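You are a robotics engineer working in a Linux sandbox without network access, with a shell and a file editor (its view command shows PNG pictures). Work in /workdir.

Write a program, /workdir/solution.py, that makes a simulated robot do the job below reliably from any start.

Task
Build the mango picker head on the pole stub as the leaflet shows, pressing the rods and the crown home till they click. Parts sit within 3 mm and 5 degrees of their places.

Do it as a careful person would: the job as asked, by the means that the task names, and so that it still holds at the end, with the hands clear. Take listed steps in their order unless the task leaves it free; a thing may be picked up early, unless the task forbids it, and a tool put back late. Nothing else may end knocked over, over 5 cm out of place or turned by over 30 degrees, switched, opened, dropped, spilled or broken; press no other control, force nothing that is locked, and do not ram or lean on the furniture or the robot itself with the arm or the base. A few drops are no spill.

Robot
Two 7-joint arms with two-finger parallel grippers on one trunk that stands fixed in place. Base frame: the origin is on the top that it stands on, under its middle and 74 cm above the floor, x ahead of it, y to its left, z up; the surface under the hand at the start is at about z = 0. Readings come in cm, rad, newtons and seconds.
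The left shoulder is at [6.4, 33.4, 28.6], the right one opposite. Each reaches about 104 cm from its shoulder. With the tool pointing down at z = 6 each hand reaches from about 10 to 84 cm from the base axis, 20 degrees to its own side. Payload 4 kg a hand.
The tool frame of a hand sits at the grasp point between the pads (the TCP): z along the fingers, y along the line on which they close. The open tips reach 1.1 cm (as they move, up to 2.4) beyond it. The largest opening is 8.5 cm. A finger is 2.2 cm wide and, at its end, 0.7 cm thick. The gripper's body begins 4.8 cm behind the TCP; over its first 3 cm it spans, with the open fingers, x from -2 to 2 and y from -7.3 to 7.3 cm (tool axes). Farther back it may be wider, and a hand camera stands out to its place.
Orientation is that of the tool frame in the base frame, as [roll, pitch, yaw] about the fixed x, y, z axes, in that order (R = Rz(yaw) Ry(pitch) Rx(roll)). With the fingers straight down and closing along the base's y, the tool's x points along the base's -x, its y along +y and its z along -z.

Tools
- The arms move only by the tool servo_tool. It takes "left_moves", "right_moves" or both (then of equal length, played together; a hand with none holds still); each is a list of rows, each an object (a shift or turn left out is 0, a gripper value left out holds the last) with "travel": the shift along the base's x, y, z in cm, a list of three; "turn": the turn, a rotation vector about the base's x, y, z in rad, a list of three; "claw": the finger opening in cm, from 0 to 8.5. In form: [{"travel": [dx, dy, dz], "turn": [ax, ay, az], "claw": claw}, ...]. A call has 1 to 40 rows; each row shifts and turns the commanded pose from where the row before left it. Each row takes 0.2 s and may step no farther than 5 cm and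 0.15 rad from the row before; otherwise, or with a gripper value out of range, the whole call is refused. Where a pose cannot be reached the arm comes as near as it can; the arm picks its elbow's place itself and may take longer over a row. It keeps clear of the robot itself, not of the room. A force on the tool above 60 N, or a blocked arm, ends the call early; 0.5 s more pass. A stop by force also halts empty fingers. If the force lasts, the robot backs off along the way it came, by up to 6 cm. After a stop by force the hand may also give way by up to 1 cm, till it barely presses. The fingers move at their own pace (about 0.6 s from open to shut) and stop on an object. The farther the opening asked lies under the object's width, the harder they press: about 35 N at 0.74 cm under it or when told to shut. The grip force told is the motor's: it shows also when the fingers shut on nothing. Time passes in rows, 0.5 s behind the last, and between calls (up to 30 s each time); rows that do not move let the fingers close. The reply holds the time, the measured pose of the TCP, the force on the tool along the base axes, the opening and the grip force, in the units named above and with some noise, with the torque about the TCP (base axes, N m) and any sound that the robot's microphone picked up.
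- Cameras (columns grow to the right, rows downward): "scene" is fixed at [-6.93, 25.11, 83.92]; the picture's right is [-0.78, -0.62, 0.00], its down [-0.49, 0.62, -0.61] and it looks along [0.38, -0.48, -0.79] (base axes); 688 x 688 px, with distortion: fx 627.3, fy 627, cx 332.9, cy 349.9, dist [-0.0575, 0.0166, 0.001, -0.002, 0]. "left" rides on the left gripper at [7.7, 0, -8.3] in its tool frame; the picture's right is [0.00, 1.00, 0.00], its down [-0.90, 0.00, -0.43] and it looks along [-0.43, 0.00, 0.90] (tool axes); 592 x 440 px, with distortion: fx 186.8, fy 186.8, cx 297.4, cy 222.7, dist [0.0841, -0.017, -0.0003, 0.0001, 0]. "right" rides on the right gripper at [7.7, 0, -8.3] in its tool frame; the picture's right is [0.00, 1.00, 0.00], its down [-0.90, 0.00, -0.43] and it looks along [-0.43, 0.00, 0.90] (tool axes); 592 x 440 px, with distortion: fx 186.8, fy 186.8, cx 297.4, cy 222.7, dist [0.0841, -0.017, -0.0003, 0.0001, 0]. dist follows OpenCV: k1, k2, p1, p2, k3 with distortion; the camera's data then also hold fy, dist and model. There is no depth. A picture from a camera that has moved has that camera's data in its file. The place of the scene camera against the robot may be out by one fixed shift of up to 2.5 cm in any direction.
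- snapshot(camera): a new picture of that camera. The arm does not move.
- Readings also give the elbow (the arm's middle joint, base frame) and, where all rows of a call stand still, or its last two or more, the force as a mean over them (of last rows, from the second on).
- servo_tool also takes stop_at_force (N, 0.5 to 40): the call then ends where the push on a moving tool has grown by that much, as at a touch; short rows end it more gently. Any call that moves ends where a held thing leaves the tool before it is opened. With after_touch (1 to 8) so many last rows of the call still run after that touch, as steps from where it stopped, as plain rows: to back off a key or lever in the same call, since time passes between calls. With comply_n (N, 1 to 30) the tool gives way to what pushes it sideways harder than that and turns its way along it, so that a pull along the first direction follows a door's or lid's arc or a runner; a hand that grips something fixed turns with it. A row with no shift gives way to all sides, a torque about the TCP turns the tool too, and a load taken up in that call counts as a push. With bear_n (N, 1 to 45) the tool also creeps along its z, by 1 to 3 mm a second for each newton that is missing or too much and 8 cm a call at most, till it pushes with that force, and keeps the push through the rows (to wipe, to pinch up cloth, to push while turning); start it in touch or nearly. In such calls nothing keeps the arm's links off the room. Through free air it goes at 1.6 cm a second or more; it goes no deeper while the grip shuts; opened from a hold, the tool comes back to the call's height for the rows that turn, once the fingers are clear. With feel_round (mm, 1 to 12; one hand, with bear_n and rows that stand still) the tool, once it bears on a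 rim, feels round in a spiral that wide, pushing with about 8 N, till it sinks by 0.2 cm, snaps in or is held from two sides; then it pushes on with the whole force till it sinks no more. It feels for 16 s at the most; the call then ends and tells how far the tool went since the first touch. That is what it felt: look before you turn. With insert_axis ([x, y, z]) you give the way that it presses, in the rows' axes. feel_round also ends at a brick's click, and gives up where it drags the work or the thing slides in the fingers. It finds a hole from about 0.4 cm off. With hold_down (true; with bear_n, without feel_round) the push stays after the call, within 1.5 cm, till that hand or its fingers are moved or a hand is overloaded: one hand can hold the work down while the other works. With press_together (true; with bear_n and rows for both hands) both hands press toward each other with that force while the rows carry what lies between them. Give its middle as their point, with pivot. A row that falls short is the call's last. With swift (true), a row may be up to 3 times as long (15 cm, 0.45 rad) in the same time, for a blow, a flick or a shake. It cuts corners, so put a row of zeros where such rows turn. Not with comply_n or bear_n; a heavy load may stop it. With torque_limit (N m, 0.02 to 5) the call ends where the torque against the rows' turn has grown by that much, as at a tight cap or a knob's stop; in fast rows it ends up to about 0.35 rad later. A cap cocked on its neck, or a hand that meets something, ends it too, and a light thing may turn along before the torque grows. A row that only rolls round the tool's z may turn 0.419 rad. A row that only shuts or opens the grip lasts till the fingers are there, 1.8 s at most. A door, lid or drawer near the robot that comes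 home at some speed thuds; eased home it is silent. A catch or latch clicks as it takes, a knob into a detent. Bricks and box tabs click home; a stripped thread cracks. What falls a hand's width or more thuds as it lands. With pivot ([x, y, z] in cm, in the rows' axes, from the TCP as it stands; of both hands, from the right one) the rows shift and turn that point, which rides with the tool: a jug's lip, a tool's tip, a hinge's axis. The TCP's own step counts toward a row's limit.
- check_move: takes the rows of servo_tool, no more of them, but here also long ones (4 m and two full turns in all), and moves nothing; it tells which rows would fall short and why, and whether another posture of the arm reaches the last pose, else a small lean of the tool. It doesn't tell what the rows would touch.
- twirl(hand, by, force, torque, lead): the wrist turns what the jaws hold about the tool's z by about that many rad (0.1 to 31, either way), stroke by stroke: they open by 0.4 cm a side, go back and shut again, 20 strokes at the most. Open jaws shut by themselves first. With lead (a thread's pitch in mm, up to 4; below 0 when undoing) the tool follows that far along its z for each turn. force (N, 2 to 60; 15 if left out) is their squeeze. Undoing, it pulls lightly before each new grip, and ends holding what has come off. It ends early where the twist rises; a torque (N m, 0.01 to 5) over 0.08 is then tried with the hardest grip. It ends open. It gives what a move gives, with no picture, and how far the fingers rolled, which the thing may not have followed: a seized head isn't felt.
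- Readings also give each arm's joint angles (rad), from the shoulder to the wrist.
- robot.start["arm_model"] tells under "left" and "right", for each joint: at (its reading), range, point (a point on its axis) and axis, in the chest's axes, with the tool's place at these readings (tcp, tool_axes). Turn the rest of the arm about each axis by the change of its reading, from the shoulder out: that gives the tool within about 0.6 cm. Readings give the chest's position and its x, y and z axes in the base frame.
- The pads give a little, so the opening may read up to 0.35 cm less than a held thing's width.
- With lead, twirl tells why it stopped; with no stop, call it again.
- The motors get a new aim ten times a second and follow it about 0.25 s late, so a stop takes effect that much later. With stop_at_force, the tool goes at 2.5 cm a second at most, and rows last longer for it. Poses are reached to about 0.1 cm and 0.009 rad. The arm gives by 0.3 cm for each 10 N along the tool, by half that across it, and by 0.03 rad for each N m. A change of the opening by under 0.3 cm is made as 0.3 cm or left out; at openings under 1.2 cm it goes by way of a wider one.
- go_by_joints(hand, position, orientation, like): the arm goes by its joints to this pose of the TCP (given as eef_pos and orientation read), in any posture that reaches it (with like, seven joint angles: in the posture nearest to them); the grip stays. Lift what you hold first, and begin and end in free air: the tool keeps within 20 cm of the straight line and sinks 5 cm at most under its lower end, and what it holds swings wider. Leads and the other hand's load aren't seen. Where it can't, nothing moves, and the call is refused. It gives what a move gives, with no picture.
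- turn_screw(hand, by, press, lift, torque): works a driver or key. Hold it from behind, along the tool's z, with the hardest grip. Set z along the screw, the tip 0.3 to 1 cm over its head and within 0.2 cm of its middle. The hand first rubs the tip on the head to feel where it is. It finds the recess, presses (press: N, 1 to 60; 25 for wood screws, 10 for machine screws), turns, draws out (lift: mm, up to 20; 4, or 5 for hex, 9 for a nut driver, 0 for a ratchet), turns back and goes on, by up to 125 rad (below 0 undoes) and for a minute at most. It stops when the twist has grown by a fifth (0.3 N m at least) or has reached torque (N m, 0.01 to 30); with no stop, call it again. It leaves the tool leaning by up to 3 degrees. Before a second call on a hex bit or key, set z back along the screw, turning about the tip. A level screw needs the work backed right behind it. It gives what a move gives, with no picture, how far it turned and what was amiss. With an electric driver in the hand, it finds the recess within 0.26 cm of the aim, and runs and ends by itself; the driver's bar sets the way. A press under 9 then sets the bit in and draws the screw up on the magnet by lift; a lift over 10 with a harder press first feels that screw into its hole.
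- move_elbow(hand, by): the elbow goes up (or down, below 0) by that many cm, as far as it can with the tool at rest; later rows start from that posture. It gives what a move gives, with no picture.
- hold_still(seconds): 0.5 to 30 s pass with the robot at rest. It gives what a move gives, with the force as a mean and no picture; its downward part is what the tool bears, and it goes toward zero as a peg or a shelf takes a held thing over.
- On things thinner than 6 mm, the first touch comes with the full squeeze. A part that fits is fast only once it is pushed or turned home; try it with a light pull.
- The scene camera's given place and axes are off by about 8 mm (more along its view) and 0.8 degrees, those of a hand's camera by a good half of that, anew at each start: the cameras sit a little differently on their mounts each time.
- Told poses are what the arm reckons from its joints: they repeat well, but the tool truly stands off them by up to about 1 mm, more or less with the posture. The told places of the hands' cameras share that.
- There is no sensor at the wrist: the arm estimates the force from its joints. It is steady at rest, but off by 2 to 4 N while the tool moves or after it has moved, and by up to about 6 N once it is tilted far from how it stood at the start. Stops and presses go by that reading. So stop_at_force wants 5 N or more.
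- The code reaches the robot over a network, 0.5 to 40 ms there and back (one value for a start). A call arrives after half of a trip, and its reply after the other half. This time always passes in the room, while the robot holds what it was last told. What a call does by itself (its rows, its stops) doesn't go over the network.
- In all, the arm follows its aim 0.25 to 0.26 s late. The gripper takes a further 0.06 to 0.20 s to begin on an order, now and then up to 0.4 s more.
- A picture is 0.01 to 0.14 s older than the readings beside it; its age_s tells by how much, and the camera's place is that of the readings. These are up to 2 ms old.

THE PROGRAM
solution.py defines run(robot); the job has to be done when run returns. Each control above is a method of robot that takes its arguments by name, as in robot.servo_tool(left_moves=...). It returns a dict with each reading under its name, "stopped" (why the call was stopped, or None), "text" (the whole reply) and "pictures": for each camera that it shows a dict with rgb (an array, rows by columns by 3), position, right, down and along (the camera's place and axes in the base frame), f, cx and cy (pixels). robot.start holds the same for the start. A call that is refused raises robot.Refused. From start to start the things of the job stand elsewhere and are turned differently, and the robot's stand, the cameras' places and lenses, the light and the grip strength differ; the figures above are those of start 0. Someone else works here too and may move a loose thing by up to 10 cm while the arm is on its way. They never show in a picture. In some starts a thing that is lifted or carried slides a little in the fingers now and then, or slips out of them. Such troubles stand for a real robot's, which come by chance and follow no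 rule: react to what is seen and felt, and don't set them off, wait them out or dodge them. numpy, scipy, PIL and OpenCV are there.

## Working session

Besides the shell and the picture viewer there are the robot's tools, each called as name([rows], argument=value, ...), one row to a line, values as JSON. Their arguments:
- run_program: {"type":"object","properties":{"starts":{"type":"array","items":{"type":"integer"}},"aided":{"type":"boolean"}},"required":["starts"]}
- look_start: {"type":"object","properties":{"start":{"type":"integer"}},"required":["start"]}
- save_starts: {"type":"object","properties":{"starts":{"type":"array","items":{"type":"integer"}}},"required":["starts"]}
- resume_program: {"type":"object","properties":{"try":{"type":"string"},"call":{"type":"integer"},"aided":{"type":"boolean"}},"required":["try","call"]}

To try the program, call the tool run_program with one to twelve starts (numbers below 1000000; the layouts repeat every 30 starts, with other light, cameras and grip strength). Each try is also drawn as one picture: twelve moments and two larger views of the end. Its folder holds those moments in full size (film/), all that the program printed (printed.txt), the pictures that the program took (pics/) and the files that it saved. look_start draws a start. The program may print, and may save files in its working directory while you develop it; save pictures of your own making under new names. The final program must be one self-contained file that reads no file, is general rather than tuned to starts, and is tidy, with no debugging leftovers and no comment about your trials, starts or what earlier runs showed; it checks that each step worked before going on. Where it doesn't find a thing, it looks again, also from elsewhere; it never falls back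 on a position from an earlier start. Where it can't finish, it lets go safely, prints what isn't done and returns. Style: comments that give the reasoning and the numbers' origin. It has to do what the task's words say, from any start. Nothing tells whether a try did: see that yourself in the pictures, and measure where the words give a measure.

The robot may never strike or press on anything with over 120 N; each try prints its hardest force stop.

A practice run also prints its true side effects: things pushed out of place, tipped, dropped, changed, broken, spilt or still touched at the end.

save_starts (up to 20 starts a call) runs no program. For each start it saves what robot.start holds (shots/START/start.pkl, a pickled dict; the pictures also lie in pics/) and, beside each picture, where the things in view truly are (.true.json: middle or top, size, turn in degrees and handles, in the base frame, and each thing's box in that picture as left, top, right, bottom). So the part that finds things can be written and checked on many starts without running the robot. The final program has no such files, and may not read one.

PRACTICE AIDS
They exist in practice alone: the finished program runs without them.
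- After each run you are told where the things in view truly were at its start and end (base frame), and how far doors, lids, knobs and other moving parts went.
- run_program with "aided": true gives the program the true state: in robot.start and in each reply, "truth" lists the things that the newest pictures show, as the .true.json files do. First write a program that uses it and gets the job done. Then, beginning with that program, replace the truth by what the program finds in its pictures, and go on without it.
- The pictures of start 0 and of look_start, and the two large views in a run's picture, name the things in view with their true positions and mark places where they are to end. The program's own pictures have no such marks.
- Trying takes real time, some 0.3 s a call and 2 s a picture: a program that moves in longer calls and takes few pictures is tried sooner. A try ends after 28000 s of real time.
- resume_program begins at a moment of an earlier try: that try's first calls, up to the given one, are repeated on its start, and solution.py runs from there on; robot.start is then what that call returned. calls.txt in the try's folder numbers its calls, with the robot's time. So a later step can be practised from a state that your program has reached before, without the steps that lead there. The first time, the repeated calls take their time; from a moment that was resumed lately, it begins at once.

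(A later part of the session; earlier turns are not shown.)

View /tmp/a.png

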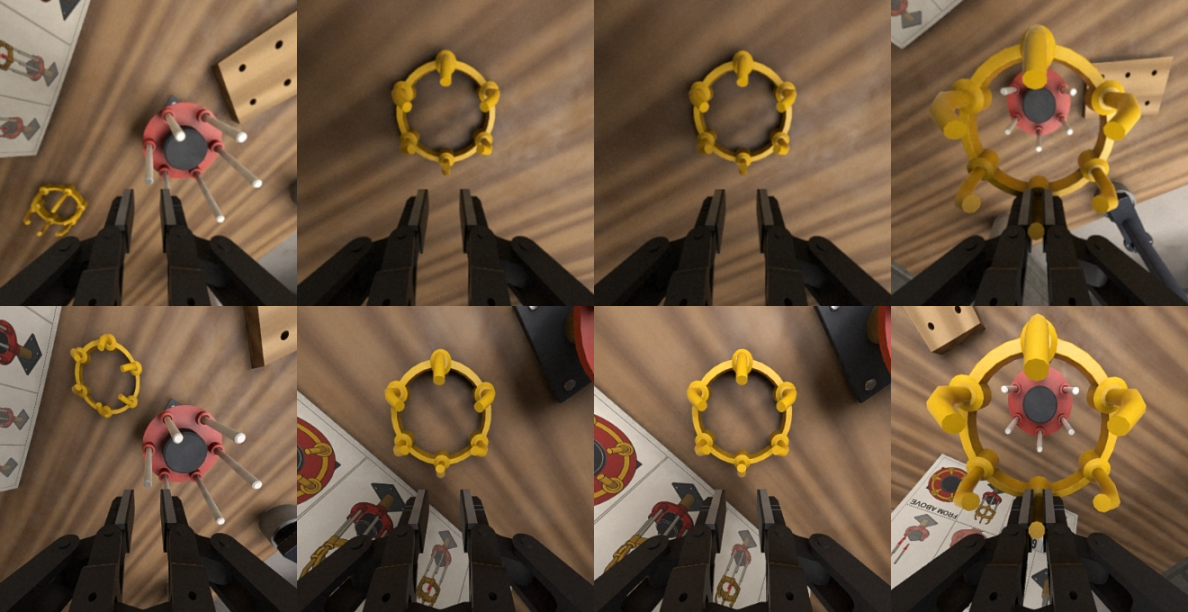

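run_program(starts=[312,313,314,315,316,317,318,319,320])

```text
start 312: the program ran to its end; ended at 436 s after 253 calls; force stops 0; side effects: none; picture: runs/036_start312/film.png
truly, at the start (base frame, cm): picker hub middle [24.6, 2.4, 3.0], turned -24.0 degrees; fruit cushion middle [22.5, 19.3, 1.6], turned 53.0 degrees; basket rod middle [27.5, -12.1, 6.3], turned -91.0 degrees; basket rod middle [27.4, -17.1, 6.3], turned -91.0 degrees; basket rod middle [27.3, -22.1, 6.3], turned -91.0 degrees; basket rod middle [33.0, -12.2, 6.3], turned -91.0 degrees; basket rod middle [32.9, -17.2, 6.3], turned -91.0 degrees; basket rod middle [32.8, -22.2, 6.3], turned -91.0 degrees; finger crown middle [41.4, 35.0, 3.5], turned -145.0 degrees; leaflet middle [64.7, -8.3, 13.3], turned -97.0 degrees; rod block middle [30.2, -17.1, 1.7], turned -91.0 degrees
truly, at the end (base frame, cm): picker hub middle [34.0, 0.0, 8.0], turned -31.0 degrees; fruit cushion middle [34.0, 0.0, 10.6], turned 67.0 degrees; basket rod middle [38.2, 2.3, 14.5], turned -150.0 degrees; basket rod middle [33.9, -4.8, 14.5], turned -30.0 degrees; basket rod middle [29.9, 2.4, 14.5], turned -151.0 degrees; basket rod middle [38.1, -2.5, 14.5], turned -31.0 degrees; basket rod middle [29.8, -2.4, 14.5], turned -47.0 degrees; basket rod middle [34.0, 4.8, 14.5], turned -90.0 degrees; finger crown middle [34.0, 0.0, 22.3], turned -151.0 degrees
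The picker head is built; the six rods and the crown clicked.

start 313: the program ran to its end; ended at 468 s after 271 calls; force stops 0; side effects: none; picture: runs/036_start313/film.png
truly, at the start (base frame, cm): picker hub middle [9.2, 16.4, 3.0], turned 14.0 degrees; fruit cushion middle [34.5, 6.0, 1.6], turned -74.0 degrees; basket rod middle [21.7, -16.4, 6.3], turned -98.0 degrees; basket rod middle [21.0, -21.3, 6.3], turned -98.0 degrees; basket rod middle [20.3, -26.3, 6.3], turned -98.0 degrees; basket rod middle [27.1, -17.1, 6.3], turned -98.0 degrees; basket rod middle [26.4, -22.1, 6.3], turned -98.0 degrees; basket rod middle [25.8, -27.0, 6.3], turned -98.0 degrees; finger crown middle [27.0, 26.8, 3.5], turned -175.0 degrees; leaflet middle [62.2, -10.3, 13.3], turned -85.0 degrees; rod block middle [23.7, -21.7, 1.7], turned -98.0 degrees
truly, at the end (base frame, cm): picker hub middle [29.0, -5.0, 8.0], turned 30.0 degrees; fruit cushion middle [28.9, -5.0, 10.6], turned -59.0 degrees; basket rod middle [33.1, -2.6, 14.5], turned -151.0 degrees; basket rod middle [28.9, -9.8, 14.5], turned -45.0 degrees; basket rod middle [24.8, -2.6, 14.5], turned 180.0 degrees; basket rod middle [33.1, -7.4, 14.5], turned -45.0 degrees; basket rod middle [24.8, -7.4, 14.5], turned -136.0 degrees; basket rod middle [29.0, -0.2, 14.5], turned -92.0 degrees; finger crown middle [29.0, -5.0, 22.3], turned -150.0 degrees; rod block middle [23.7, -21.7, 1.7], turned -98.0 degrees; leaflet middle [62.2, -10.3, 13.3], turned -85.0 degrees
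The picker head is built; the six rods and the crown clicked.

start 314: the program ran to its end; ended at 434 s after 256 calls; force stops 0; side effects: none; picture: runs/036_start314/film.png
truly, at the start (base frame, cm): picker hub middle [38.8, -0.5, 3.0], turned 21.0 degrees; fruit cushion middle [51.6, -19.2, 1.6], turned 75.0 degrees; basket rod middle [29.1, -25.8, 6.3], turned -91.0 degrees; basket rod middle [29.0, -30.8, 6.3], turned -91.0 degrees; basket rod middle [28.9, -35.8, 6.3], turned -91.0 degrees; basket rod middle [34.6, -25.9, 6.3], turned -91.0 degrees; basket rod middle [34.5, -30.9, 6.3], turned -91.0 degrees; basket rod middle [34.4, -35.9, 6.3], turned -91.0 degrees; finger crown middle [36.7, 26.5, 3.5], turned -1.0 degrees; rod block middle [31.8, -30.9, 1.7], turned -91.0 degrees; leaflet middle [68.5, -12.1, 13.3], turned -86.0 degrees
truly, at the end (base frame, cm): picker hub middle [34.0, -15.0, 8.0], turned 30.0 degrees; fruit cushion middle [34.0, -15.0, 10.6], turned 75.0 degrees; basket rod middle [38.1, -12.6, 14.5], turned -163.0 degrees; basket rod middle [34.0, -19.8, 14.5], turned -89.0 degrees; basket rod middle [29.8, -12.6, 14.5], turned -3.0 degrees; basket rod middle [38.1, -17.4, 14.5], turned -61.0 degrees; basket rod middle [29.8, -17.4, 14.5], turned -121.0 degrees; basket rod middle [34.0, -10.2, 14.5], turned -102.0 degrees; finger crown middle [34.0, -15.0, 22.3], turned 30.0 degrees
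The picker head is built; the six rods and the crown clicked.

start 315: the program ran to its end; ended at 423 s after 257 calls; force stops 0; side effects: none; picture: runs/036_start315/film.png
truly, at the start (base frame, cm): picker hub middle [13.7, 4.8, 3.0], turned 88.0 degrees; fruit cushion middle [42.3, 8.8, 1.6], turned -174.0 degrees; basket rod middle [39.7, -17.9, 6.3], turned -95.0 degrees; basket rod middle [39.3, -22.9, 6.3], turned -95.0 degrees; basket rod middle [38.8, -27.9, 6.3], turned -95.0 degrees; basket rod middle [45.2, -18.3, 6.3], turned -95.0 degrees; basket rod middle [44.7, -23.3, 6.3], turned -95.0 degrees; basket rod middle [44.3, -28.3, 6.3], turned -95.0 degrees; finger crown middle [18.7, 26.3, 3.5], turned 98.0 degrees; leaflet middle [62.6, 3.6, 13.3], turned -84.0 degrees; rod block middle [42.0, -23.1, 1.7], turned -95.0 degrees
truly, at the end (base frame, cm): picker hub middle [29.0, -5.0, 8.0], turned 150.0 degrees; fruit cushion middle [29.0, -5.0, 10.6], turned -139.0 degrees; basket rod middle [33.1, -2.6, 14.5], turned -180.0 degrees; basket rod middle [29.0, -9.8, 14.5], turned -31.0 degrees; basket rod middle [24.8, -2.6, 14.5], turned 30.0 degrees; basket rod middle [33.1, -7.4, 14.5], turned -77.0 degrees; basket rod middle [24.8, -7.4, 14.5], turned 45.0 degrees; basket rod middle [28.9, -0.2, 14.5], turned -81.0 degrees; finger crown middle [29.0, -5.0, 22.3], turned 90.0 degrees; rod block middle [42.0, -23.1, 1.7], turned -95.0 degrees
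The picker head is built; the six rods and the crown clicked.

start 316: the program ran to its end; ended at 631 s after 330 calls; force stops 0; side effects: none; picture: runs/036_start316/film.png
truly, at the start (base frame, cm): picker hub middle [21.1, 1.0, 3.0], turned -141.0 degrees; fruit cushion middle [43.8, -4.7, 1.6], turned 21.0 degrees; basket rod middle [29.6, -20.6, 6.3], turned -68.0 degrees; basket rod middle [31.5, -25.2, 6.3], turned -68.0 degrees; basket rod middle [33.4, -29.8, 6.3], turned -68.0 degrees; basket rod middle [34.7, -18.5, 6.3], turned -68.0 degrees; basket rod middle [36.6, -23.1, 6.3], turned -68.0 degrees; basket rod middle [38.5, -27.8, 6.3], turned -68.0 degrees; finger crown middle [23.1, 27.0, 3.5], turned 155.0 degrees; leaflet middle [63.5, -0.3, 13.3], turned -104.0 degrees; rod block middle [34.0, -24.2, 1.7], turned -68.0 degrees
truly, at the end (base frame, cm): picker hub middle [34.0, 0.0, 8.0], turned -150.0 degrees; fruit cushion middle [34.0, 0.0, 10.6], turned 8.0 degrees; basket rod middle [38.1, 2.4, 14.5], turned -162.0 degrees; basket rod middle [34.0, -4.8, 14.5], turned 177.0 degrees; basket rod middle [29.8, 2.4, 14.5], turned -10.0 degrees; basket rod middle [38.1, -2.4, 14.5], turned -60.0 degrees; basket rod middle [29.8, -2.4, 14.5], turned -136.0 degrees; basket rod middle [34.0, 4.8, 14.5], turned -75.0 degrees; finger crown middle [34.0, 0.0, 22.3], turned 150.0 degrees; rod block middle [34.0, -24.2, 1.7], turned -68.0 degrees; leaflet middle [63.5, -0.3, 13.3], turned -104.0 degrees
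Mishap with the rod: stopped in row 15 (right hand): the held thing left the tool; the commanded pose is now the measured one
Mishap with the rod: stopped in row 14 (left hand): the held thing left the tool; the commanded pose is now the measured one
Mishap with the crown: stopped in row 4 (right hand): the held thing left the tool; the commanded pose is now the measured one
The picker head is built; the six rods and the crown clicked.

start 317: the program ran to its end; ended at 396 s after 253 calls; force stops 0; side effects: none; picture: runs/036_start317/film.png
truly, at the start (base frame, cm): picker hub middle [26.3, 12.7, 3.0], turned -136.0 degrees; fruit cushion middle [35.6, 28.1, 1.6], turned 146.0 degrees; basket rod middle [23.4, -7.5, 6.3], turned -113.0 degrees; basket rod middle [21.5, -12.1, 6.3], turned -113.0 degrees; basket rod middle [19.5, -16.7, 6.3], turned -113.0 degrees; basket rod middle [28.5, -9.6, 6.3], turned -113.0 degrees; basket rod middle [26.5, -14.2, 6.3], turned -113.0 degrees; basket rod middle [24.6, -18.8, 6.3], turned -113.0 degrees; finger crown middle [46.3, -4.9, 3.5], turned 15.0 degrees; leaflet middle [68.9, -0.5, 13.3], turned -84.0 degrees; rod block middle [24.0, -13.2, 1.7], turned -113.0 degrees
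truly, at the end (base frame, cm): picker hub middle [34.0, 0.0, 8.0], turned -90.0 degrees; fruit cushion middle [34.0, 0.0, 10.6], turned 163.0 degrees; basket rod middle [38.1, 2.4, 14.5], turned -150.0 degrees; basket rod middle [34.0, -4.8, 14.5], turned -30.0 degrees; basket rod middle [29.8, 2.4, 14.5], turned -150.0 degrees; basket rod middle [38.1, -2.4, 14.5], turned -77.0 degrees; basket rod middle [29.8, -2.4, 14.5], turned -45.0 degrees; basket rod middle [34.0, 4.8, 14.5], turned -122.0 degrees; finger crown middle [34.0, 0.0, 22.3], turned 30.0 degrees
The picker head is built; the six rods and the crown clicked.

start 318: the program ran to its end; ended at 432 s after 244 calls; force stops 0; side effects: none; picture: runs/036_start318/film.png
truly, at the start (base frame, cm): picker hub middle [19.0, -0.5, 3.0], turned 118.0 degrees; fruit cushion middle [49.4, -16.5, 1.6], turned -106.0 degrees; basket rod middle [31.3, -31.6, 6.3], turned -109.0 degrees; basket rod middle [29.7, -36.4, 6.3], turned -109.0 degrees; basket rod middle [28.0, -41.1, 6.3], turned -109.0 degrees; basket rod middle [36.5, -33.5, 6.3], turned -109.0 degrees; basket rod middle [34.8, -38.2, 6.3], turned -109.0 degrees; basket rod middle [33.2, -42.9, 6.3], turned -109.0 degrees; finger crown middle [42.8, 11.6, 3.5], turned 170.0 degrees; leaflet middle [66.7, -6.1, 13.3], turned -85.0 degrees; rod block middle [32.3, -37.3, 1.7], turned -109.0 degrees
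truly, at the end (base frame, cm): picker hub middle [34.0, -15.0, 8.0], turned 90.0 degrees; fruit cushion middle [34.0, -15.0, 10.6], turned -122.0 degrees; basket rod middle [38.1, -12.6, 14.5], turned 165.0 degrees; basket rod middle [33.9, -19.8, 14.5], turned -165.0 degrees; basket rod middle [29.8, -12.6, 14.5], turned -13.0 degrees; basket rod middle [38.1, -17.4, 14.5], turned -60.0 degrees; basket rod middle [29.8, -17.4, 14.5], turned -46.0 degrees; basket rod middle [34.0, -10.2, 14.5], turned -105.0 degrees; finger crown middle [34.0, -15.0, 22.3], turned 150.0 degrees; rod block middle [32.3, -37.3, 1.7], turned -109.0 degrees; leaflet middle [66.7, -6.1, 13.3], turned -85.0 degrees
The picker head is built; the six rods and the crown clicked.

start 319: the program ran to its end; ended at 441 s after 262 calls; force stops 0; side effects: none; picture: runs/036_start319/film.png
truly, at the start (base frame, cm): picker hub middle [18.5, 19.5, 3.0], turned 113.0 degrees; fruit cushion middle [47.5, 2.7, 1.6], turned -157.0 degrees; basket rod middle [23.6, -7.5, 6.3], turned -94.0 degrees; basket rod middle [23.3, -12.5, 6.3], turned -94.0 degrees; basket rod middle [23.0, -17.5, 6.3], turned -94.0 degrees; basket rod middle [29.1, -7.8, 6.3], turned -94.0 degrees; basket rod middle [28.8, -12.8, 6.3], turned -94.0 degrees; basket rod middle [28.4, -17.8, 6.3], turned -94.0 degrees; finger crown middle [33.5, 36.8, 3.5], turned 61.0 degrees; leaflet middle [64.8, -2.8, 13.3], turned -95.0 degrees; rod block middle [26.0, -12.6, 1.7], turned -94.0 degrees
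truly, at the end (base frame, cm): picker hub middle [29.0, 5.0, 8.0], turned 89.0 degrees; fruit cushion middle [29.0, 5.0, 10.6], turned -128.0 degrees; basket rod middle [33.2, 7.3, 14.5], turned -150.0 degrees; basket rod middle [28.9, 0.2, 14.5], turned -31.0 degrees; basket rod middle [24.8, 7.4, 14.5], turned -150.0 degrees; basket rod middle [33.1, 2.5, 14.5], turned -45.0 degrees; basket rod middle [24.8, 2.6, 14.5], turned -47.0 degrees; basket rod middle [29.0, 9.8, 14.5], turned -91.0 degrees; finger crown middle [29.0, 5.0, 22.3], turned -31.0 degrees
The picker head is built; the six rods and the crown clicked.

start 320: the program ran to its end; ended at 417 s after 248 calls; force stops 0; side effects: none; picture: runs/036_start320/film.png
truly, at the start (base frame, cm): picker hub middle [16.4, 7.2, 3.0], turned 82.0 degrees; fruit cushion middle [22.3, -5.6, 1.6], turned -26.0 degrees; basket rod middle [36.6, -12.9, 6.3], turned -81.0 degrees; basket rod middle [37.4, -17.8, 6.3], turned -81.0 degrees; basket rod middle [38.2, -22.7, 6.3], turned -81.0 degrees; basket rod middle [42.1, -12.0, 6.3], turned -81.0 degrees; basket rod middle [42.9, -16.9, 6.3], turned -81.0 degrees; basket rod middle [43.6, -21.9, 6.3], turned -81.0 degrees; finger crown middle [36.6, 17.4, 3.5], turned 70.0 degrees; rod block middle [40.1, -17.4, 1.7], turned -81.0 degrees; leaflet middle [69.3, 8.6, 13.3], turned -87.0 degrees
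truly, at the end (base frame, cm): picker hub middle [34.0, 0.0, 8.0], turned 90.0 degrees; fruit cushion middle [34.0, 0.0, 10.6], turned -27.0 degrees; basket rod middle [38.1, 2.4, 14.5], turned 1.0 degrees; basket rod middle [34.0, -4.8, 14.5], turned -31.0 degrees; basket rod middle [29.8, 2.4, 14.5], turned 40.0 degrees; basket rod middle [38.1, -2.4, 14.5], turned -75.0 degrees; basket rod middle [29.8, -2.4, 14.5], turned 43.0 degrees; basket rod middle [34.0, 4.8, 14.5], turned -75.0 degrees; finger crown middle [34.0, 0.0, 22.3], turned 90.0 degrees; rod block middle [40.1, -17.4, 1.7], turned -81.0 degrees
The picker head is built; the six rods and the crown clicked.
```

```bash
cd /workdir; md5sum solution.py; wc -l solution.py; ls runs | tail -5; sed -n 1,60p solution.py
```

```text
6da458afdf92e7990e11a2f35c807e26  solution.py
1639 solution.py
036_start316
036_start317
036_start318
036_start319
036_start320
"""Builds the mango picker head on the pole stub, in the leaflet's order:
hub on the hex spigot, cushion on the hub's peg, three neighbouring rods, the
other three, crown on the rods. Rods and crown are pressed till they click.

Every part is found by colour, measured by fitting its known outline to the
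hand camera's pictures, and measured again in the fingers before it is set in.
Lengths are in cm, angles in rad and forces in N, in the base frame.
"""
import itertools
from dataclasses import dataclass, replace

import cv2
import numpy as np
from scipy.spatial.transform import Rotation

X, Y, Z = np.eye(3)
PI = np.pi


# ---------------------------------------------------------------- geometry

def rot(vector):
    return Rotation.from_rotvec(vector).as_matrix()


def rotvec(matrix):
    return Rotation.from_matrix(matrix).as_rotvec()


def norm(v):
    return np.linalg.norm(v, axis=-1)


def unit(v):
    return v / np.maximum(norm(v), 1e-12)[..., None]


def wrap(angle, period=2 * PI):
    return (angle + period / 2) % period - period / 2


def heading(angle):
    return np.array([np.cos(angle), np.sin(angle), 0.0])


def swing(a, b):
    """The shortest rotation that takes direction a to direction b."""
    axis = np.cross(a, b)
    return rot(unit(axis) * np.arctan2(norm(axis), a @ b))


def ring(radius, count, z=0.0, first=0.0):
    return np.array([radius * heading(first + 2 * PI * k / count) + z * Z for k in range(count)])


def corners(x, y, z=0.0):
    return np.array([(x, y, z), (-x, y, z), (-x, -y, z), (x, -y, z)], float)


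def grid(xs, ys, zs):
```

run_program(starts=[321,322,323,324,325,326,327,328,329])

```text
start 321: the program ran to its end; ended at 407 s after 248 calls; force stops 0; side effects: none; picture: runs/037_start321/film.png
truly, at the start (base frame, cm): picker hub middle [27.3, -1.9, 3.0], turned -40.0 degrees; fruit cushion middle [46.3, -5.5, 1.6], turned -22.0 degrees; basket rod middle [44.5, -23.1, 6.3], turned -109.0 degrees; basket rod middle [42.9, -27.8, 6.3], turned -109.0 degrees; basket rod middle [41.3, -32.5, 6.3], turned -109.0 degrees; basket rod middle [49.7, -24.9, 6.3], turned -109.0 degrees; basket rod middle [48.1, -29.6, 6.3], turned -109.0 degrees; basket rod middle [46.5, -34.3, 6.3], turned -109.0 degrees; finger crown middle [23.3, 14.3, 3.5], turned 90.0 degrees; rod block middle [45.5, -28.7, 1.7], turned -109.0 degrees; leaflet middle [66.0, -1.6, 13.3], turned -89.0 degrees
truly, at the end (base frame, cm): picker hub middle [34.0, -10.0, 8.0], turned -30.0 degrees; fruit cushion middle [34.0, -10.1, 10.6], turned -20.0 degrees; basket rod middle [38.1, -7.6, 14.5], turned 167.0 degrees; basket rod middle [34.0, -14.8, 14.5], turned -45.0 degrees; basket rod middle [29.8, -7.6, 14.5], turned 32.0 degrees; basket rod middle [38.1, -12.4, 14.5], turned -77.0 degrees; basket rod middle [29.8, -12.4, 14.5], turned -46.0 degrees; basket rod middle [33.9, -5.2, 14.5], turned -103.0 degrees; finger crown middle [34.0, -10.0, 22.3], turned 90.0 degrees; rod block middle [45.5, -28.7, 1.7], turned -109.0 degrees
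The picker head is built; the six rods and the crown clicked.

start 322: the program ran to its end; ended at 421 s after 261 calls; force stops 0; side effects: none; picture: runs/037_start322/film.png
truly, at the start (base frame, cm): picker hub middle [27.1, -2.5, 3.0], turned -31.0 degrees; fruit cushion middle [38.0, 12.2, 1.6], turned 21.0 degrees; basket rod middle [43.3, -10.9, 6.3], turned -87.0 degrees; basket rod middle [43.5, -15.9, 6.3], turned -87.0 degrees; basket rod middle [43.8, -20.9, 6.3], turned -87.0 degrees; basket rod middle [48.8, -10.6, 6.3], turned -87.0 degrees; basket rod middle [49.0, -15.6, 6.3], turned -87.0 degrees; basket rod middle [49.3, -20.6, 6.3], turned -87.0 degrees; finger crown middle [22.5, 15.0, 3.5], turned 21.0 degrees; leaflet middle [65.8, 2.2, 13.3], turned -90.0 degrees; rod block middle [46.3, -15.7, 1.7], turned -87.0 degrees
truly, at the end (base frame, cm): picker hub middle [34.0, 0.0, 8.0], turned -29.0 degrees; fruit cushion middle [34.0, 0.0, 10.6], turned 38.0 degrees; basket rod middle [38.1, 2.4, 14.5], turned 0.0 degrees; basket rod middle [34.0, -4.8, 14.5], turned -30.0 degrees; basket rod middle [29.8, 2.3, 14.5], turned 30.0 degrees; basket rod middle [38.2, -2.4, 14.5], turned -75.0 degrees; basket rod middle [29.9, -2.5, 14.5], turned 37.0 degrees; basket rod middle [33.9, 4.8, 14.5], turned -89.0 degrees; finger crown middle [34.0, 0.0, 22.3], turned 31.0 degrees; rod block middle [46.2, -15.7, 1.7], turned -87.0 degrees
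The picker head is built; the six rods and the crown clicked.

start 323: the program ran to its end; ended at 436 s after 262 calls; force stops 0; side effects: none; picture: runs/037_start323/film.png
truly, at the start (base frame, cm): picker hub middle [16.0, -1.6, 3.0], turned 143.0 degrees; fruit cushion middle [9.1, -16.4, 1.6], turned -127.0 degrees; basket rod middle [23.6, -19.3, 6.3], turned -107.0 degrees; basket rod middle [22.1, -24.1, 6.3], turned -107.0 degrees; basket rod middle [20.6, -28.9, 6.3], turned -107.0 degrees; basket rod middle [28.8, -20.9, 6.3], turned -107.0 degrees; basket rod middle [27.4, -25.7, 6.3], turned -107.0 degrees; basket rod middle [25.9, -30.5, 6.3], turned -107.0 degrees; finger crown middle [27.9, 22.5, 3.5], turned 176.0 degrees; leaflet middle [58.4, -9.4, 13.3], turned -84.0 degrees
truly, at the end (base frame, cm): picker hub middle [24.0, -5.0, 8.0], turned 150.0 degrees; fruit cushion middle [24.0, -5.0, 10.6], turned -38.0 degrees; basket rod middle [28.1, -2.6, 14.5], turned 165.0 degrees; basket rod middle [23.9, -9.8, 14.5], turned -45.0 degrees; basket rod middle [19.8, -2.6, 14.5], turned 179.0 degrees; basket rod middle [28.1, -7.4, 14.5], turned -60.0 degrees; basket rod middle [19.8, -7.4, 14.5], turned -136.0 degrees; basket rod middle [24.0, -0.2, 14.5], turned -105.0 degrees; finger crown middle [24.0, -5.0, 22.3], turned 150.0 degrees; leaflet middle [58.4, -9.4, 13.3], turned -84.0 degrees; rod block middle [24.7, -24.9, 1.7], turned -107.0 degrees
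Mishap with the cushion: the cushion does not go into its place
The picker head is built; the six rods and the crown clicked.

start 324: the program ran to its end; ended at 427 s after 265 calls; force stops 0; side effects: none; picture: runs/037_start324/film.png
truly, at the start (base frame, cm): picker hub middle [47.0, 15.9, 3.0], turned 62.0 degrees; fruit cushion middle [65.9, 14.1, 1.6], turned 147.0 degrees; basket rod middle [53.0, -8.8, 6.3], turned 169.0 degrees; basket rod middle [48.1, -7.9, 6.3], turned 169.0 degrees; basket rod middle [43.2, -6.9, 6.3], turned 169.0 degrees; basket rod middle [52.0, -14.2, 6.3], turned 169.0 degrees; basket rod middle [47.1, -13.3, 6.3], turned 169.0 degrees; basket rod middle [42.2, -12.3, 6.3], turned 169.0 degrees; finger crown middle [82.6, -8.3, 3.5], turned 14.0 degrees; leaflet middle [55.8, -31.5, 13.3], turned 179.0 degrees; rod block middle [47.6, -10.6, 1.7], turned 169.0 degrees
truly, at the end (base frame, cm): picker hub middle [55.0, 1.0, 8.0], turned 60.0 degrees; fruit cushion middle [54.9, 1.0, 10.6], turned 116.0 degrees; basket rod middle [59.8, 1.0, 14.5], turned 180.0 degrees; basket rod middle [52.6, 5.2, 14.5], turned -45.0 degrees; basket rod middle [52.6, -3.1, 14.5], turned -165.0 degrees; basket rod middle [57.4, 5.2, 14.5], turned -75.0 degrees; basket rod middle [50.2, 1.0, 14.5], turned -120.0 degrees; basket rod middle [57.4, -3.1, 14.5], turned -105.0 degrees; finger crown middle [55.0, 1.0, 22.3], turned 0.0 degrees; leaflet middle [55.8, -31.5, 13.3], turned 179.0 degrees; rod block middle [47.5, -10.6, 1.7], turned 169.0 degrees
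The picker head is built; the six rods and the crown clicked.

start 325: the program ran to its end; ended at 408 s after 252 calls; force stops 0; side effects: none; picture: runs/037_start325/film.png
truly, at the start (base frame, cm): picker hub middle [13.6, -13.7, 3.0], turned 169.0 degrees; fruit cushion middle [45.9, -7.2, 1.6], turned 76.0 degrees; basket rod middle [38.0, -26.8, 6.3], turned -97.0 degrees; basket rod middle [37.4, -31.8, 6.3], turned -97.0 degrees; basket rod middle [36.7, -36.7, 6.3], turned -97.0 degrees; basket rod middle [43.5, -27.5, 6.3], turned -97.0 degrees; basket rod middle [42.8, -32.5, 6.3], turned -97.0 degrees; basket rod middle [42.2, -37.4, 6.3], turned -97.0 degrees; finger crown middle [39.9, 10.9, 3.5], turned -144.0 degrees; rod block middle [40.1, -32.1, 1.7], turned -97.0 degrees; leaflet middle [64.0, -23.8, 13.3], turned -100.0 degrees
truly, at the end (base frame, cm): picker hub middle [34.0, -15.0, 8.0], turned -150.0 degrees; fruit cushion middle [33.9, -15.0, 10.6], turned 76.0 degrees; basket rod middle [38.1, -12.6, 14.5], turned -165.0 degrees; basket rod middle [33.9, -19.8, 14.5], turned -47.0 degrees; basket rod middle [29.8, -12.6, 14.5], turned 30.0 degrees; basket rod middle [38.1, -17.4, 14.5], turned -76.0 degrees; basket rod middle [29.8, -17.4, 14.5], turned -46.0 degrees; basket rod middle [34.0, -10.2, 14.5], turned -90.0 degrees; finger crown middle [34.0, -15.0, 22.3], turned -150.0 degrees; rod block middle [40.1, -32.1, 1.7], turned -97.0 degrees; leaflet middle [64.0, -23.8, 13.3], turned -100.0 degrees
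The picker head is built; the six rods and the crown clicked.

start 326: the program ran to its end; ended at 421 s after 255 calls; force stops 0; side effects: none; picture: runs/037_start326/film.png
truly, at the start (base frame, cm): picker hub middle [14.2, 2.4, 3.0], turned -178.0 degrees; fruit cushion middle [49.8, 0.5, 1.6], turned -111.0 degrees; basket rod middle [38.1, -24.8, 6.3], turned -65.0 degrees; basket rod middle [40.2, -29.3, 6.3], turned -65.0 degrees; basket rod middle [42.3, -33.8, 6.3], turned -65.0 degrees; basket rod middle [43.1, -22.5, 6.3], turned -65.0 degrees; basket rod middle [45.2, -27.0, 6.3], turned -65.0 degrees; basket rod middle [47.3, -31.5, 6.3], turned -65.0 degrees; finger crown middle [40.2, 25.8, 3.5], turned 173.0 degrees; rod block middle [42.7, -28.2, 1.7], turned -65.0 degrees; leaflet middle [68.3, -11.1, 13.3], turned -87.0 degrees
truly, at the end (base frame, cm): picker hub middle [34.0, -10.0, 8.0], turned -150.0 degrees; fruit cushion middle [34.0, -10.0, 10.6], turned -96.0 degrees; basket rod middle [38.1, -7.6, 14.5], turned -149.0 degrees; basket rod middle [33.9, -14.8, 14.5], turned -30.0 degrees; basket rod middle [29.8, -7.6, 14.5], turned 30.0 degrees; basket rod middle [38.1, -12.4, 14.5], turned -78.0 degrees; basket rod middle [29.8, -12.4, 14.5], turned 44.0 degrees; basket rod middle [34.0, -5.2, 14.5], turned -60.0 degrees; finger crown middle [34.0, -10.0, 22.3], turned 150.0 degrees; rod block middle [42.7, -28.2, 1.7], turned -65.0 degrees; leaflet middle [68.3, -11.1, 13.3], turned -87.0 degrees
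The picker head is built; the six rods and the crown clicked.

start 327: the program ran to its end; ended at 415 s after 257 calls; force stops 0; side effects: none; picture: runs/037_start327/film.png
truly, at the start (base frame, cm): picker hub middle [28.6, 7.5, 3.0], turned 77.0 degrees; fruit cushion middle [46.7, -13.4, 1.6], turned -145.0 degrees; basket rod middle [21.7, -20.0, 6.3], turned -110.0 degrees; basket rod middle [20.0, -24.7, 6.3], turned -110.0 degrees; basket rod middle [18.3, -29.4, 6.3], turned -110.0 degrees; basket rod middle [26.9, -21.8, 6.3], turned -110.0 degrees; basket rod middle [25.2, -26.5, 6.3], turned -110.0 degrees; basket rod middle [23.5, -31.2, 6.3], turned -110.0 degrees; finger crown middle [22.5, 25.6, 3.5], turned -139.0 degrees; rod block middle [22.6, -25.6, 1.7], turned -110.0 degrees; leaflet middle [65.7, -21.1, 13.3], turned -81.0 degrees
truly, at the end (base frame, cm): picker hub middle [34.0, -10.0, 8.0], turned 90.0 degrees; fruit cushion middle [34.0, -9.9, 10.6], turned -161.0 degrees; basket rod middle [38.2, -7.6, 14.5], turned -164.0 degrees; basket rod middle [34.0, -14.8, 14.5], turned -61.0 degrees; basket rod middle [29.8, -7.6, 14.5], turned 176.0 degrees; basket rod middle [38.1, -12.4, 14.5], turned -59.0 degrees; basket rod middle [29.8, -12.4, 14.5], turned -136.0 degrees; basket rod middle [34.0, -5.2, 14.5], turned -104.0 degrees; finger crown middle [34.0, -10.0, 22.3], turned -150.0 degrees; rod block middle [22.6, -25.6, 1.7], turned -110.0 degrees; leaflet middle [65.7, -21.1, 13.3], turned -81.0 degrees
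The picker head is built; the six rods and the crown clicked.

start 328: the program ran to its end; ended at 428 s after 261 calls; force stops 0; side effects: none; picture: runs/037_start328/film.png
truly, at the start (base frame, cm): picker hub middle [16.1, -6.5, 3.0], turned 56.0 degrees; fruit cushion middle [39.8, 5.7, 1.6], turned 119.0 degrees; basket rod middle [26.6, -32.1, 6.3], turned -115.0 degrees; basket rod middle [24.5, -36.6, 6.3], turned -115.0 degrees; basket rod middle [22.4, -41.2, 6.3], turned -115.0 degrees; basket rod middle [31.6, -34.4, 6.3], turned -115.0 degrees; basket rod middle [29.5, -39.0, 6.3], turned -115.0 degrees; basket rod middle [27.4, -43.5, 6.3], turned -115.0 degrees; finger crown middle [37.0, 20.7, 3.5], turned -30.0 degrees; rod block middle [27.0, -37.8, 1.7], turned -115.0 degrees; leaflet middle [65.0, -13.2, 13.3], turned -81.0 degrees
truly, at the end (base frame, cm): picker hub middle [34.0, -15.0, 8.0], turned 90.0 degrees; fruit cushion middle [33.9, -15.0, 10.6], turned 106.0 degrees; basket rod middle [38.2, -12.6, 14.5], turned -91.0 degrees; basket rod middle [34.0, -19.8, 14.5], turned -106.0 degrees; basket rod middle [29.8, -12.6, 14.5], turned -44.0 degrees; basket rod middle [38.1, -17.4, 14.5], turned -75.0 degrees; basket rod middle [29.8, -17.4, 14.5], turned -136.0 degrees; basket rod middle [34.0, -10.2, 14.5], turned -120.0 degrees; finger crown middle [34.0, -15.0, 22.3], turned -30.0 degrees; leaflet middle [65.0, -13.2, 13.3], turned -81.0 degrees; rod block middle [27.0, -37.8, 1.7], turned -115.0 degrees
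The picker head is built; the six rods and the crown clicked.

start 329: the program ran to its end; ended at 503 s after 300 calls; force stops 0; side effects: none; picture: runs/037_start329/film.png
truly, at the start (base frame, cm): picker hub middle [18.1, 18.1, 3.0], turned 169.0 degrees; fruit cushion middle [43.1, -12.9, 1.6], turned 135.0 degrees; basket rod middle [21.6, -22.4, 6.3], turned -103.0 degrees; basket rod middle [20.5, -27.3, 6.3], turned -103.0 degrees; basket rod middle [19.3, -32.2, 6.3], turned -103.0 degrees; basket rod middle [26.9, -23.6, 6.3], turned -103.0 degrees; basket rod middle [25.8, -28.5, 6.3], turned -103.0 degrees; basket rod middle [24.7, -33.4, 6.3], turned -103.0 degrees; finger crown middle [35.7, 28.1, 3.5], turned 165.0 degrees; leaflet middle [64.0, -16.1, 13.3], turned -95.0 degrees; rod block middle [23.1, -27.9, 1.7], turned -103.0 degrees
truly, at the end (base frame, cm): picker hub middle [29.0, -5.0, 8.0], turned 150.0 degrees; fruit cushion middle [29.0, -5.0, 10.6], turned 165.0 degrees; basket rod middle [33.1, -2.6, 14.5], turned -149.0 degrees; basket rod middle [29.0, -9.8, 14.5], turned -60.0 degrees; basket rod middle [24.8, -2.6, 14.5], turned -14.0 degrees; basket rod middle [33.1, -7.4, 14.5], turned -45.0 degrees; basket rod middle [24.8, -7.4, 14.5], turned -135.0 degrees; basket rod middle [29.0, -0.2, 14.5], turned -116.0 degrees; finger crown middle [29.0, -5.0, 22.3], turned 90.0 degrees
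Mishap with the rod: stopped in row 17 (right hand): the held thing left the tool; the commanded pose is now the measured one
The picker head is built; the six rods and the crown clicked.
```

View /workdir/runs/037_start323/film.png

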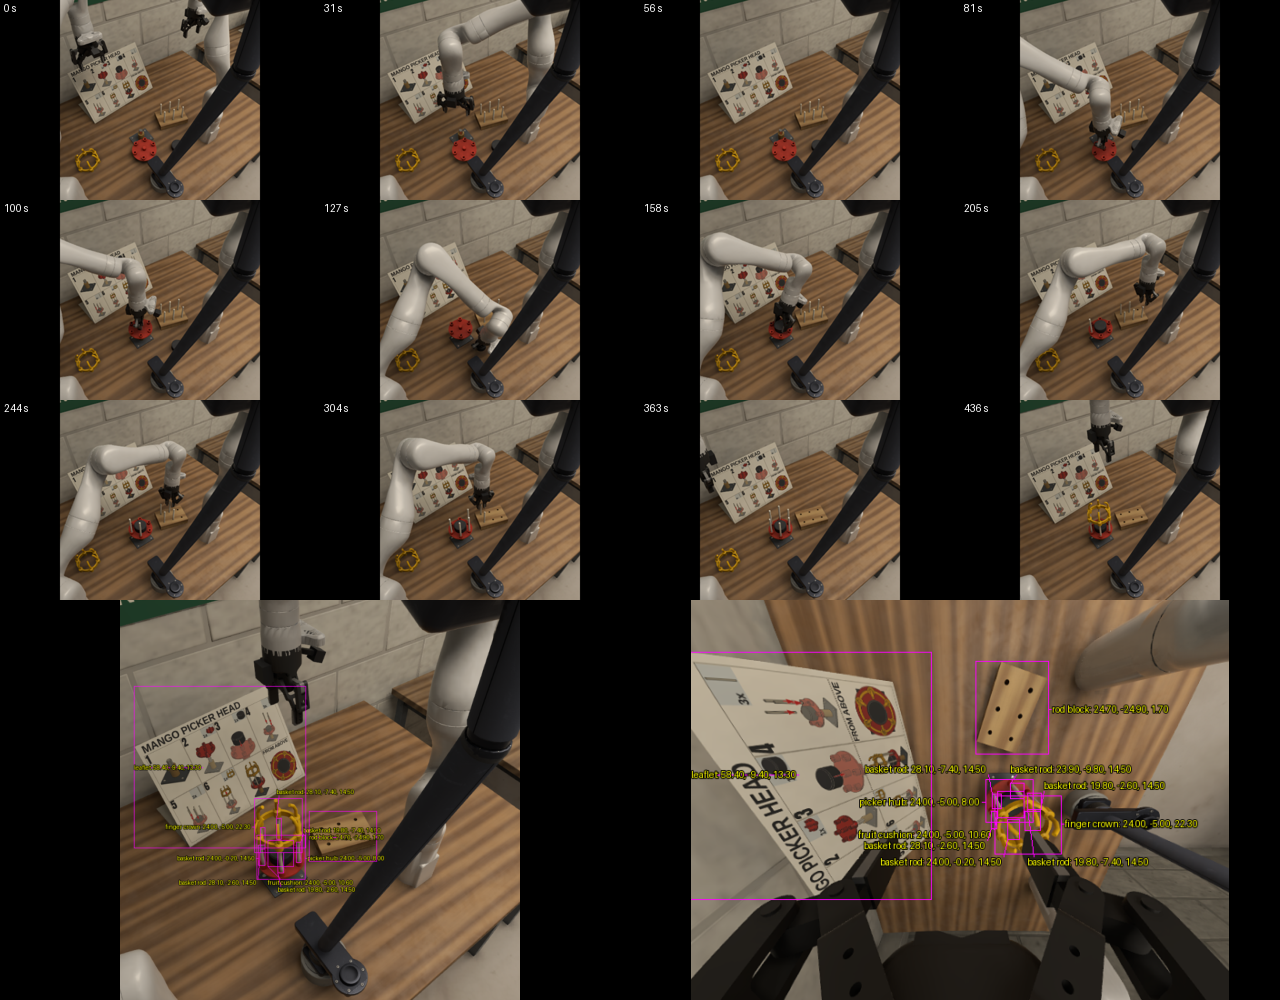

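View /workdir/runs/037_start329/film.png

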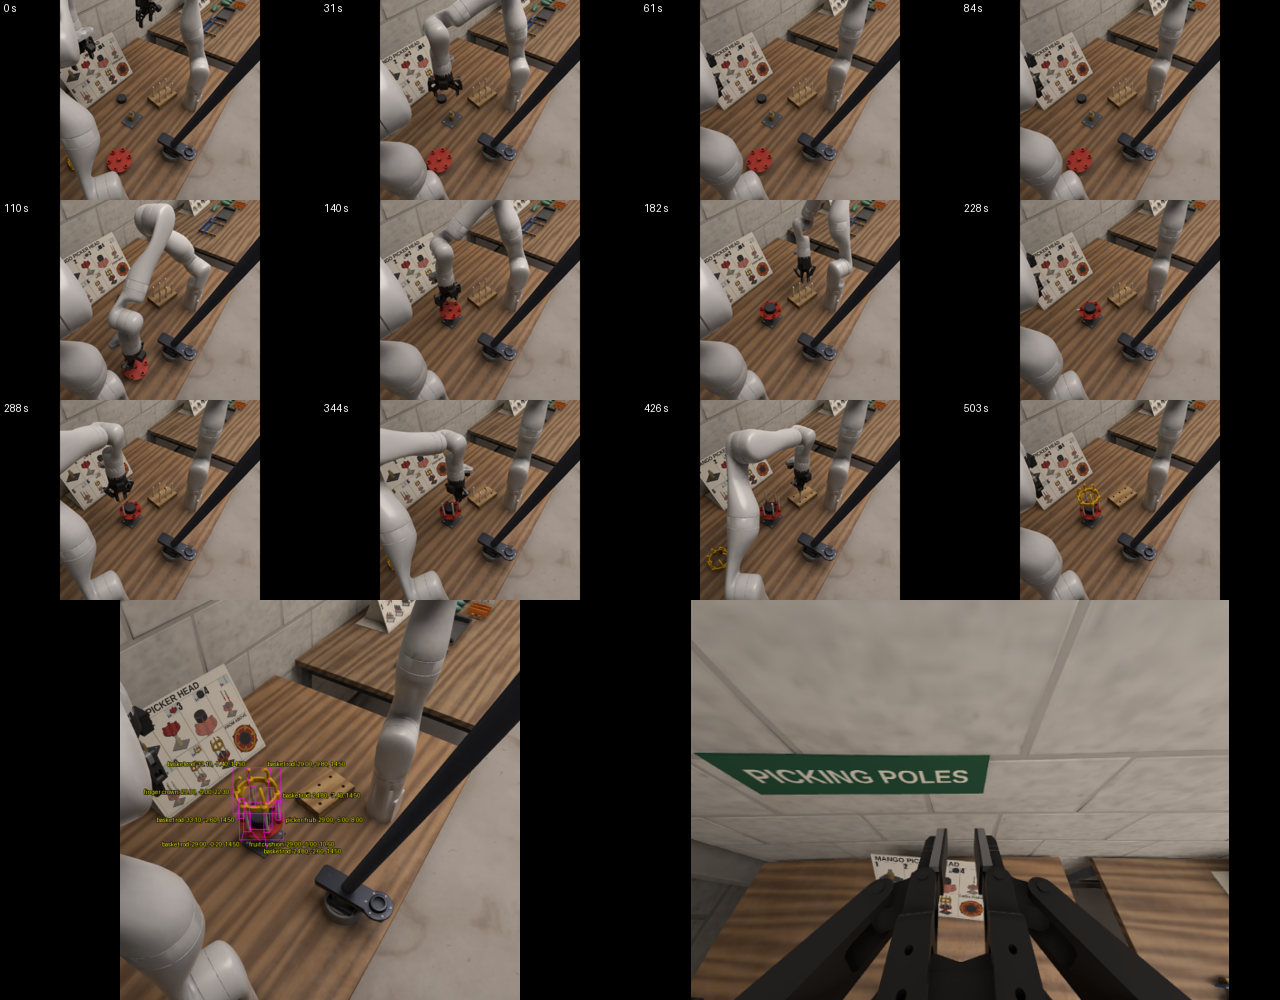

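```bash
cd /workdir; ls runs/037_start323; sed -n 1,90p runs/037_start323/calls.txt | cut -c1-220; echo; grep -n -i -E "left the tool|thud" runs/037_start3*/calls.txt | cut -c1-260; echo; for d in runs/035_* runs/036_* runs/037_*; do echo "$d: $(grep -c Mishap $d/printed.txt) $(grep Mishap $d/printed.txt | cut -c1-90 | tr '\n' '|')"; done
```

```text
calls.txt
film
film.png
pics
printed.txt
solution.py
1 1.2 s servo_tool
2 1.9 s servo_tool
3 9.1 s go_by_joints
4 17.5 s go_by_joints
5 23.6 s go_by_joints
6 23.6 s snapshot
7 26.4 s servo_tool
8 26.4 s snapshot
9 30.8 s servo_tool
10 30.8 s snapshot
11 33.5 s servo_tool
12 33.5 s snapshot
13 37.0 s servo_tool
14 37.0 s snapshot
15 40.6 s servo_tool
16 40.6 s snapshot
17 49.3 s servo_tool
18 50.0 s servo_tool
19 56.1 s go_by_joints
20 62.2 s go_by_joints
21 62.3 s snapshot
22 66.5 s servo_tool
23 66.5 s snapshot
24 69.0 s servo_tool
25 69.0 s snapshot
26 72.3 s servo_tool
27 72.3 s snapshot
28 75.8 s servo_tool
29 75.8 s snapshot
30 78.7 s servo_tool
31 80.8 s servo_tool
32 80.9 s snapshot
33 81.7 s servo_tool
34 81.7 s snapshot
35 82.6 s servo_tool
36 85.9 s servo_tool
37 87.1 s servo_tool
38 88.0 s servo_tool
39 90.4 s servo_tool
40 90.4 s snapshot
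41 91.2 s servo_tool
42 99.5 s servo_tool
43 100.5 s servo_tool
44 101.4 s servo_tool
45 102.3 s servo_tool
46 103.3 s servo_tool
47 104.2 s servo_tool
48 105.3 s servo_tool
49 105.3 s snapshot
50 107.2 s servo_tool
51 110.3 s servo_tool
52 110.4 s snapshot
53 112.1 s servo_tool
54 114.2 s servo_tool
55 114.2 s snapshot
56 116.4 s servo_tool
57 118.7 s servo_tool
58 118.8 s snapshot
59 119.6 s servo_tool
60 119.7 s snapshot
61 120.5 s servo_tool
62 124.9 s servo_tool
63 126.7 s servo_tool
64 127.6 s servo_tool
65 131.0 s servo_tool
66 131.0 s snapshot
67 131.9 s servo_tool
68 137.7 s servo_tool
69 146.5 s servo_tool
70 147.5 s servo_tool
71 150.4 s servo_tool
72 150.4 s snapshot
73 151.3 s servo_tool
74 158.2 s servo_tool
75 159.1 s servo_tool
76 160.0 s servo_tool
77 161.0 s servo_tool
78 161.9 s servo_tool
79 162.8 s servo_tool
80 163.8 s servo_tool
81 164.7 s servo_tool
82 165.8 s servo_tool
83 165.8 s snapshot
84 168.0 s servo_tool
85 171.2 s servo_tool
86 171.2 s snapshot
87 172.1 s servo_tool
88 172.1 s snapshot
89 173.0 s servo_tool
90 177.7 s servo_tool


runs/035_start300: 0 
runs/035_start301: 0 
runs/035_start302: 0 
runs/035_start303: 0 
runs/035_start304: 0 
runs/035_start305: 0 
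runs/035_start306: 0 
runs/035_start307: 0 
runs/035_start308: 1 Mishap with the crown: stopped in row 12 (right hand): the held thing left the tool; the c|
runs/035_start309: 0 
runs/035_start310: 0 
runs/035_start311: 0 
runs/036_start312: 0 
runs/036_start313: 0 
runs/036_start314: 0 
runs/036_start315: 0 
runs/036_start316: 3 Mishap with the rod: stopped in row 15 (right hand): the held thing left the tool; the com|Mishap with the rod: stopped in row 14 (left hand): the held thing left the tool; the comm|Mishap with the crown: stopped in row 4 (right hand): the held thing left the tool; the co|
runs/036_start317: 0 
runs/036_start318: 0 
runs/036_start319: 0 
runs/036_start320: 0 
runs/037_start321: 0 
runs/037_start322: 0 
runs/037_start323: 1 Mishap with the cushion: the cushion does not go into its place|
runs/037_start324: 0 
runs/037_start325: 0 
runs/037_start326: 0 
runs/037_start327: 0 
runs/037_start328: 0 
runs/037_start329: 1 Mishap with the rod: stopped in row 17 (right hand): the held thing left the tool; the com|
```

```bash
cd /workdir; grep -n "does not go into its place" solution.py; grep -n "^def \|^class \|    def " solution.py | sed -n 60,200p
```

```text
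1448:            raise Trouble(f"the {part.name} does not go into its place")
408:def ramp(values, low, high):
412:class Camera:
415:    def __init__(self):
420:class View:
423:    def __init__(self, picture, camera, tool, opening):
441:    def pose(self, mount=None):
445:    def project(self, points, mount=None):
454:    def shows(self, uv):
458:    def colours(self):
483:    def ignore(self, thing):
492:def colour_at(views, colour, points, least=1):
503:def colour_search(part, views, centre, span):
515:    def plane(colour, z):
537:class Match:
540:    def __init__(self, view, thing, window, others=(), visible=None):
570:    def misfit(self, pose, mount=None):
574:def robust_solve(residuals, weights, x, scale):
590:def fit(thing, views, spread, windows, others=(), axes=None, pivot=None):
599:    def pose(x):
618:def find(part, views, centre, span, others=(), spread=ON_TABLE):
636:def distinct(part, poses, count):
647:def colour_guesses(part, views, centre, span, others):
664:    def score(R, middles):
672:    def ranked(R, middles, least):
698:def settled(part, pose):
709:def hole_seen(pose, views):
715:def find_fallen(part, views, centre, span, others, hints=()):
740:def calibrate(camera, matches, stub, others):
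748:    def unpack(x):
752:    def residuals(x):
767:class Trouble(Exception):
771:class Cramped(Trouble):
778:def down(yaw, pitch=0.0):
783:def hand_yaw(tool):
787:def hand_balls(opening):
803:def make_stand():
812:class Arm:
815:    def __init__(self, robot, side):
828:    def read(self, reply):
839:    def posture(self, tool):
851:    def strain(self, tool):
857:    def links(self, tool):
862:    def arc(self, goal):
864:        def polar(tool):
870:        def way(*knots):
883:    def call(self, control, **arguments):
889:    def play(self, rows, **options):
898:    def move(self, path, step, **options):
907:    def follow(self, *path, step=1.5):
920:    def rise(self, by):
923:    def rise_to(self, z):
928:    def feel(self, shift, force, step):
935:    def claw(self, opening):
938:    def jump(self, tool):
947:    def unwind(self, way):
957:    def look(self):
965:class Hold:
1008:def turns(part):
1013:def lies_flat(thing):
1017:def holds(thing):
1023:def grips(thing, hold, pitch):
1033:def backed(part, tool):
1038:class Job:
1039:    def __init__(self, robot):
1055:    def first(self, part):
1058:    def things(self, *but):
1061:    def note(self, thing, pose):
1076:    def seat(self, place):
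1080:    def clicks(self):
1085:    def room(self, arm, tool, opening, things, load=None):
1096:    def effort(self, arm, tool, opening, things, rise=0.0):
1109:    def easiest(self, arm, tools, opening, things, rise=0.0):
1114:    def use(self, arm):
1124:    def load(self, tool):
1133:    def way_to(self, goal):
1141:        def lowest(pose):
1154:    def travel(self, goal):
1165:    def stand_over(self, point, opening, yaws):
1176:    def circle(self, spot, radius, heights, pitches=(0, 0, 0, 0)):
1191:    def survey(self):
1216:    def discover(self, part, views):
1225:    def search(self, thing):
1251:    def calibrate(self, arm):
1271:    def track(self, thing, views, doubt=0.5):
1289:    def refresh(self, views, but):
1299:    def free_way(self, arm, thing, hold, tool):
1305:    def choose(self, thing, seat):
1332:    def approach(self, thing, seat):
1359:    def gripping(self):
1362:    def take(self, thing, seat):
1393:    def measure_held(self, view):
1402:    def measure_head(self, view, *more):
1414:    def short(self, place):
1418:    def set_in(self, place):
1423:        def tool(turn, above):
1453:    def press(self, way, force):
1464:    def centre_head(self):
1471:    def let_go(self, pose):
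1478:    def in_place(self, thing, place):
1483:    def see_home(self, thing, place, clicks):
1504:    def press_on(self, thing, place):
1521:    def lay_over(self):
1535:        def effort(tool):
1552:    def put_back(self):
1567:    def recover(self, keep):
1580:    def fit_part(self, part, place):
1616:    def withdraw(self):
1626:def run(robot):
```

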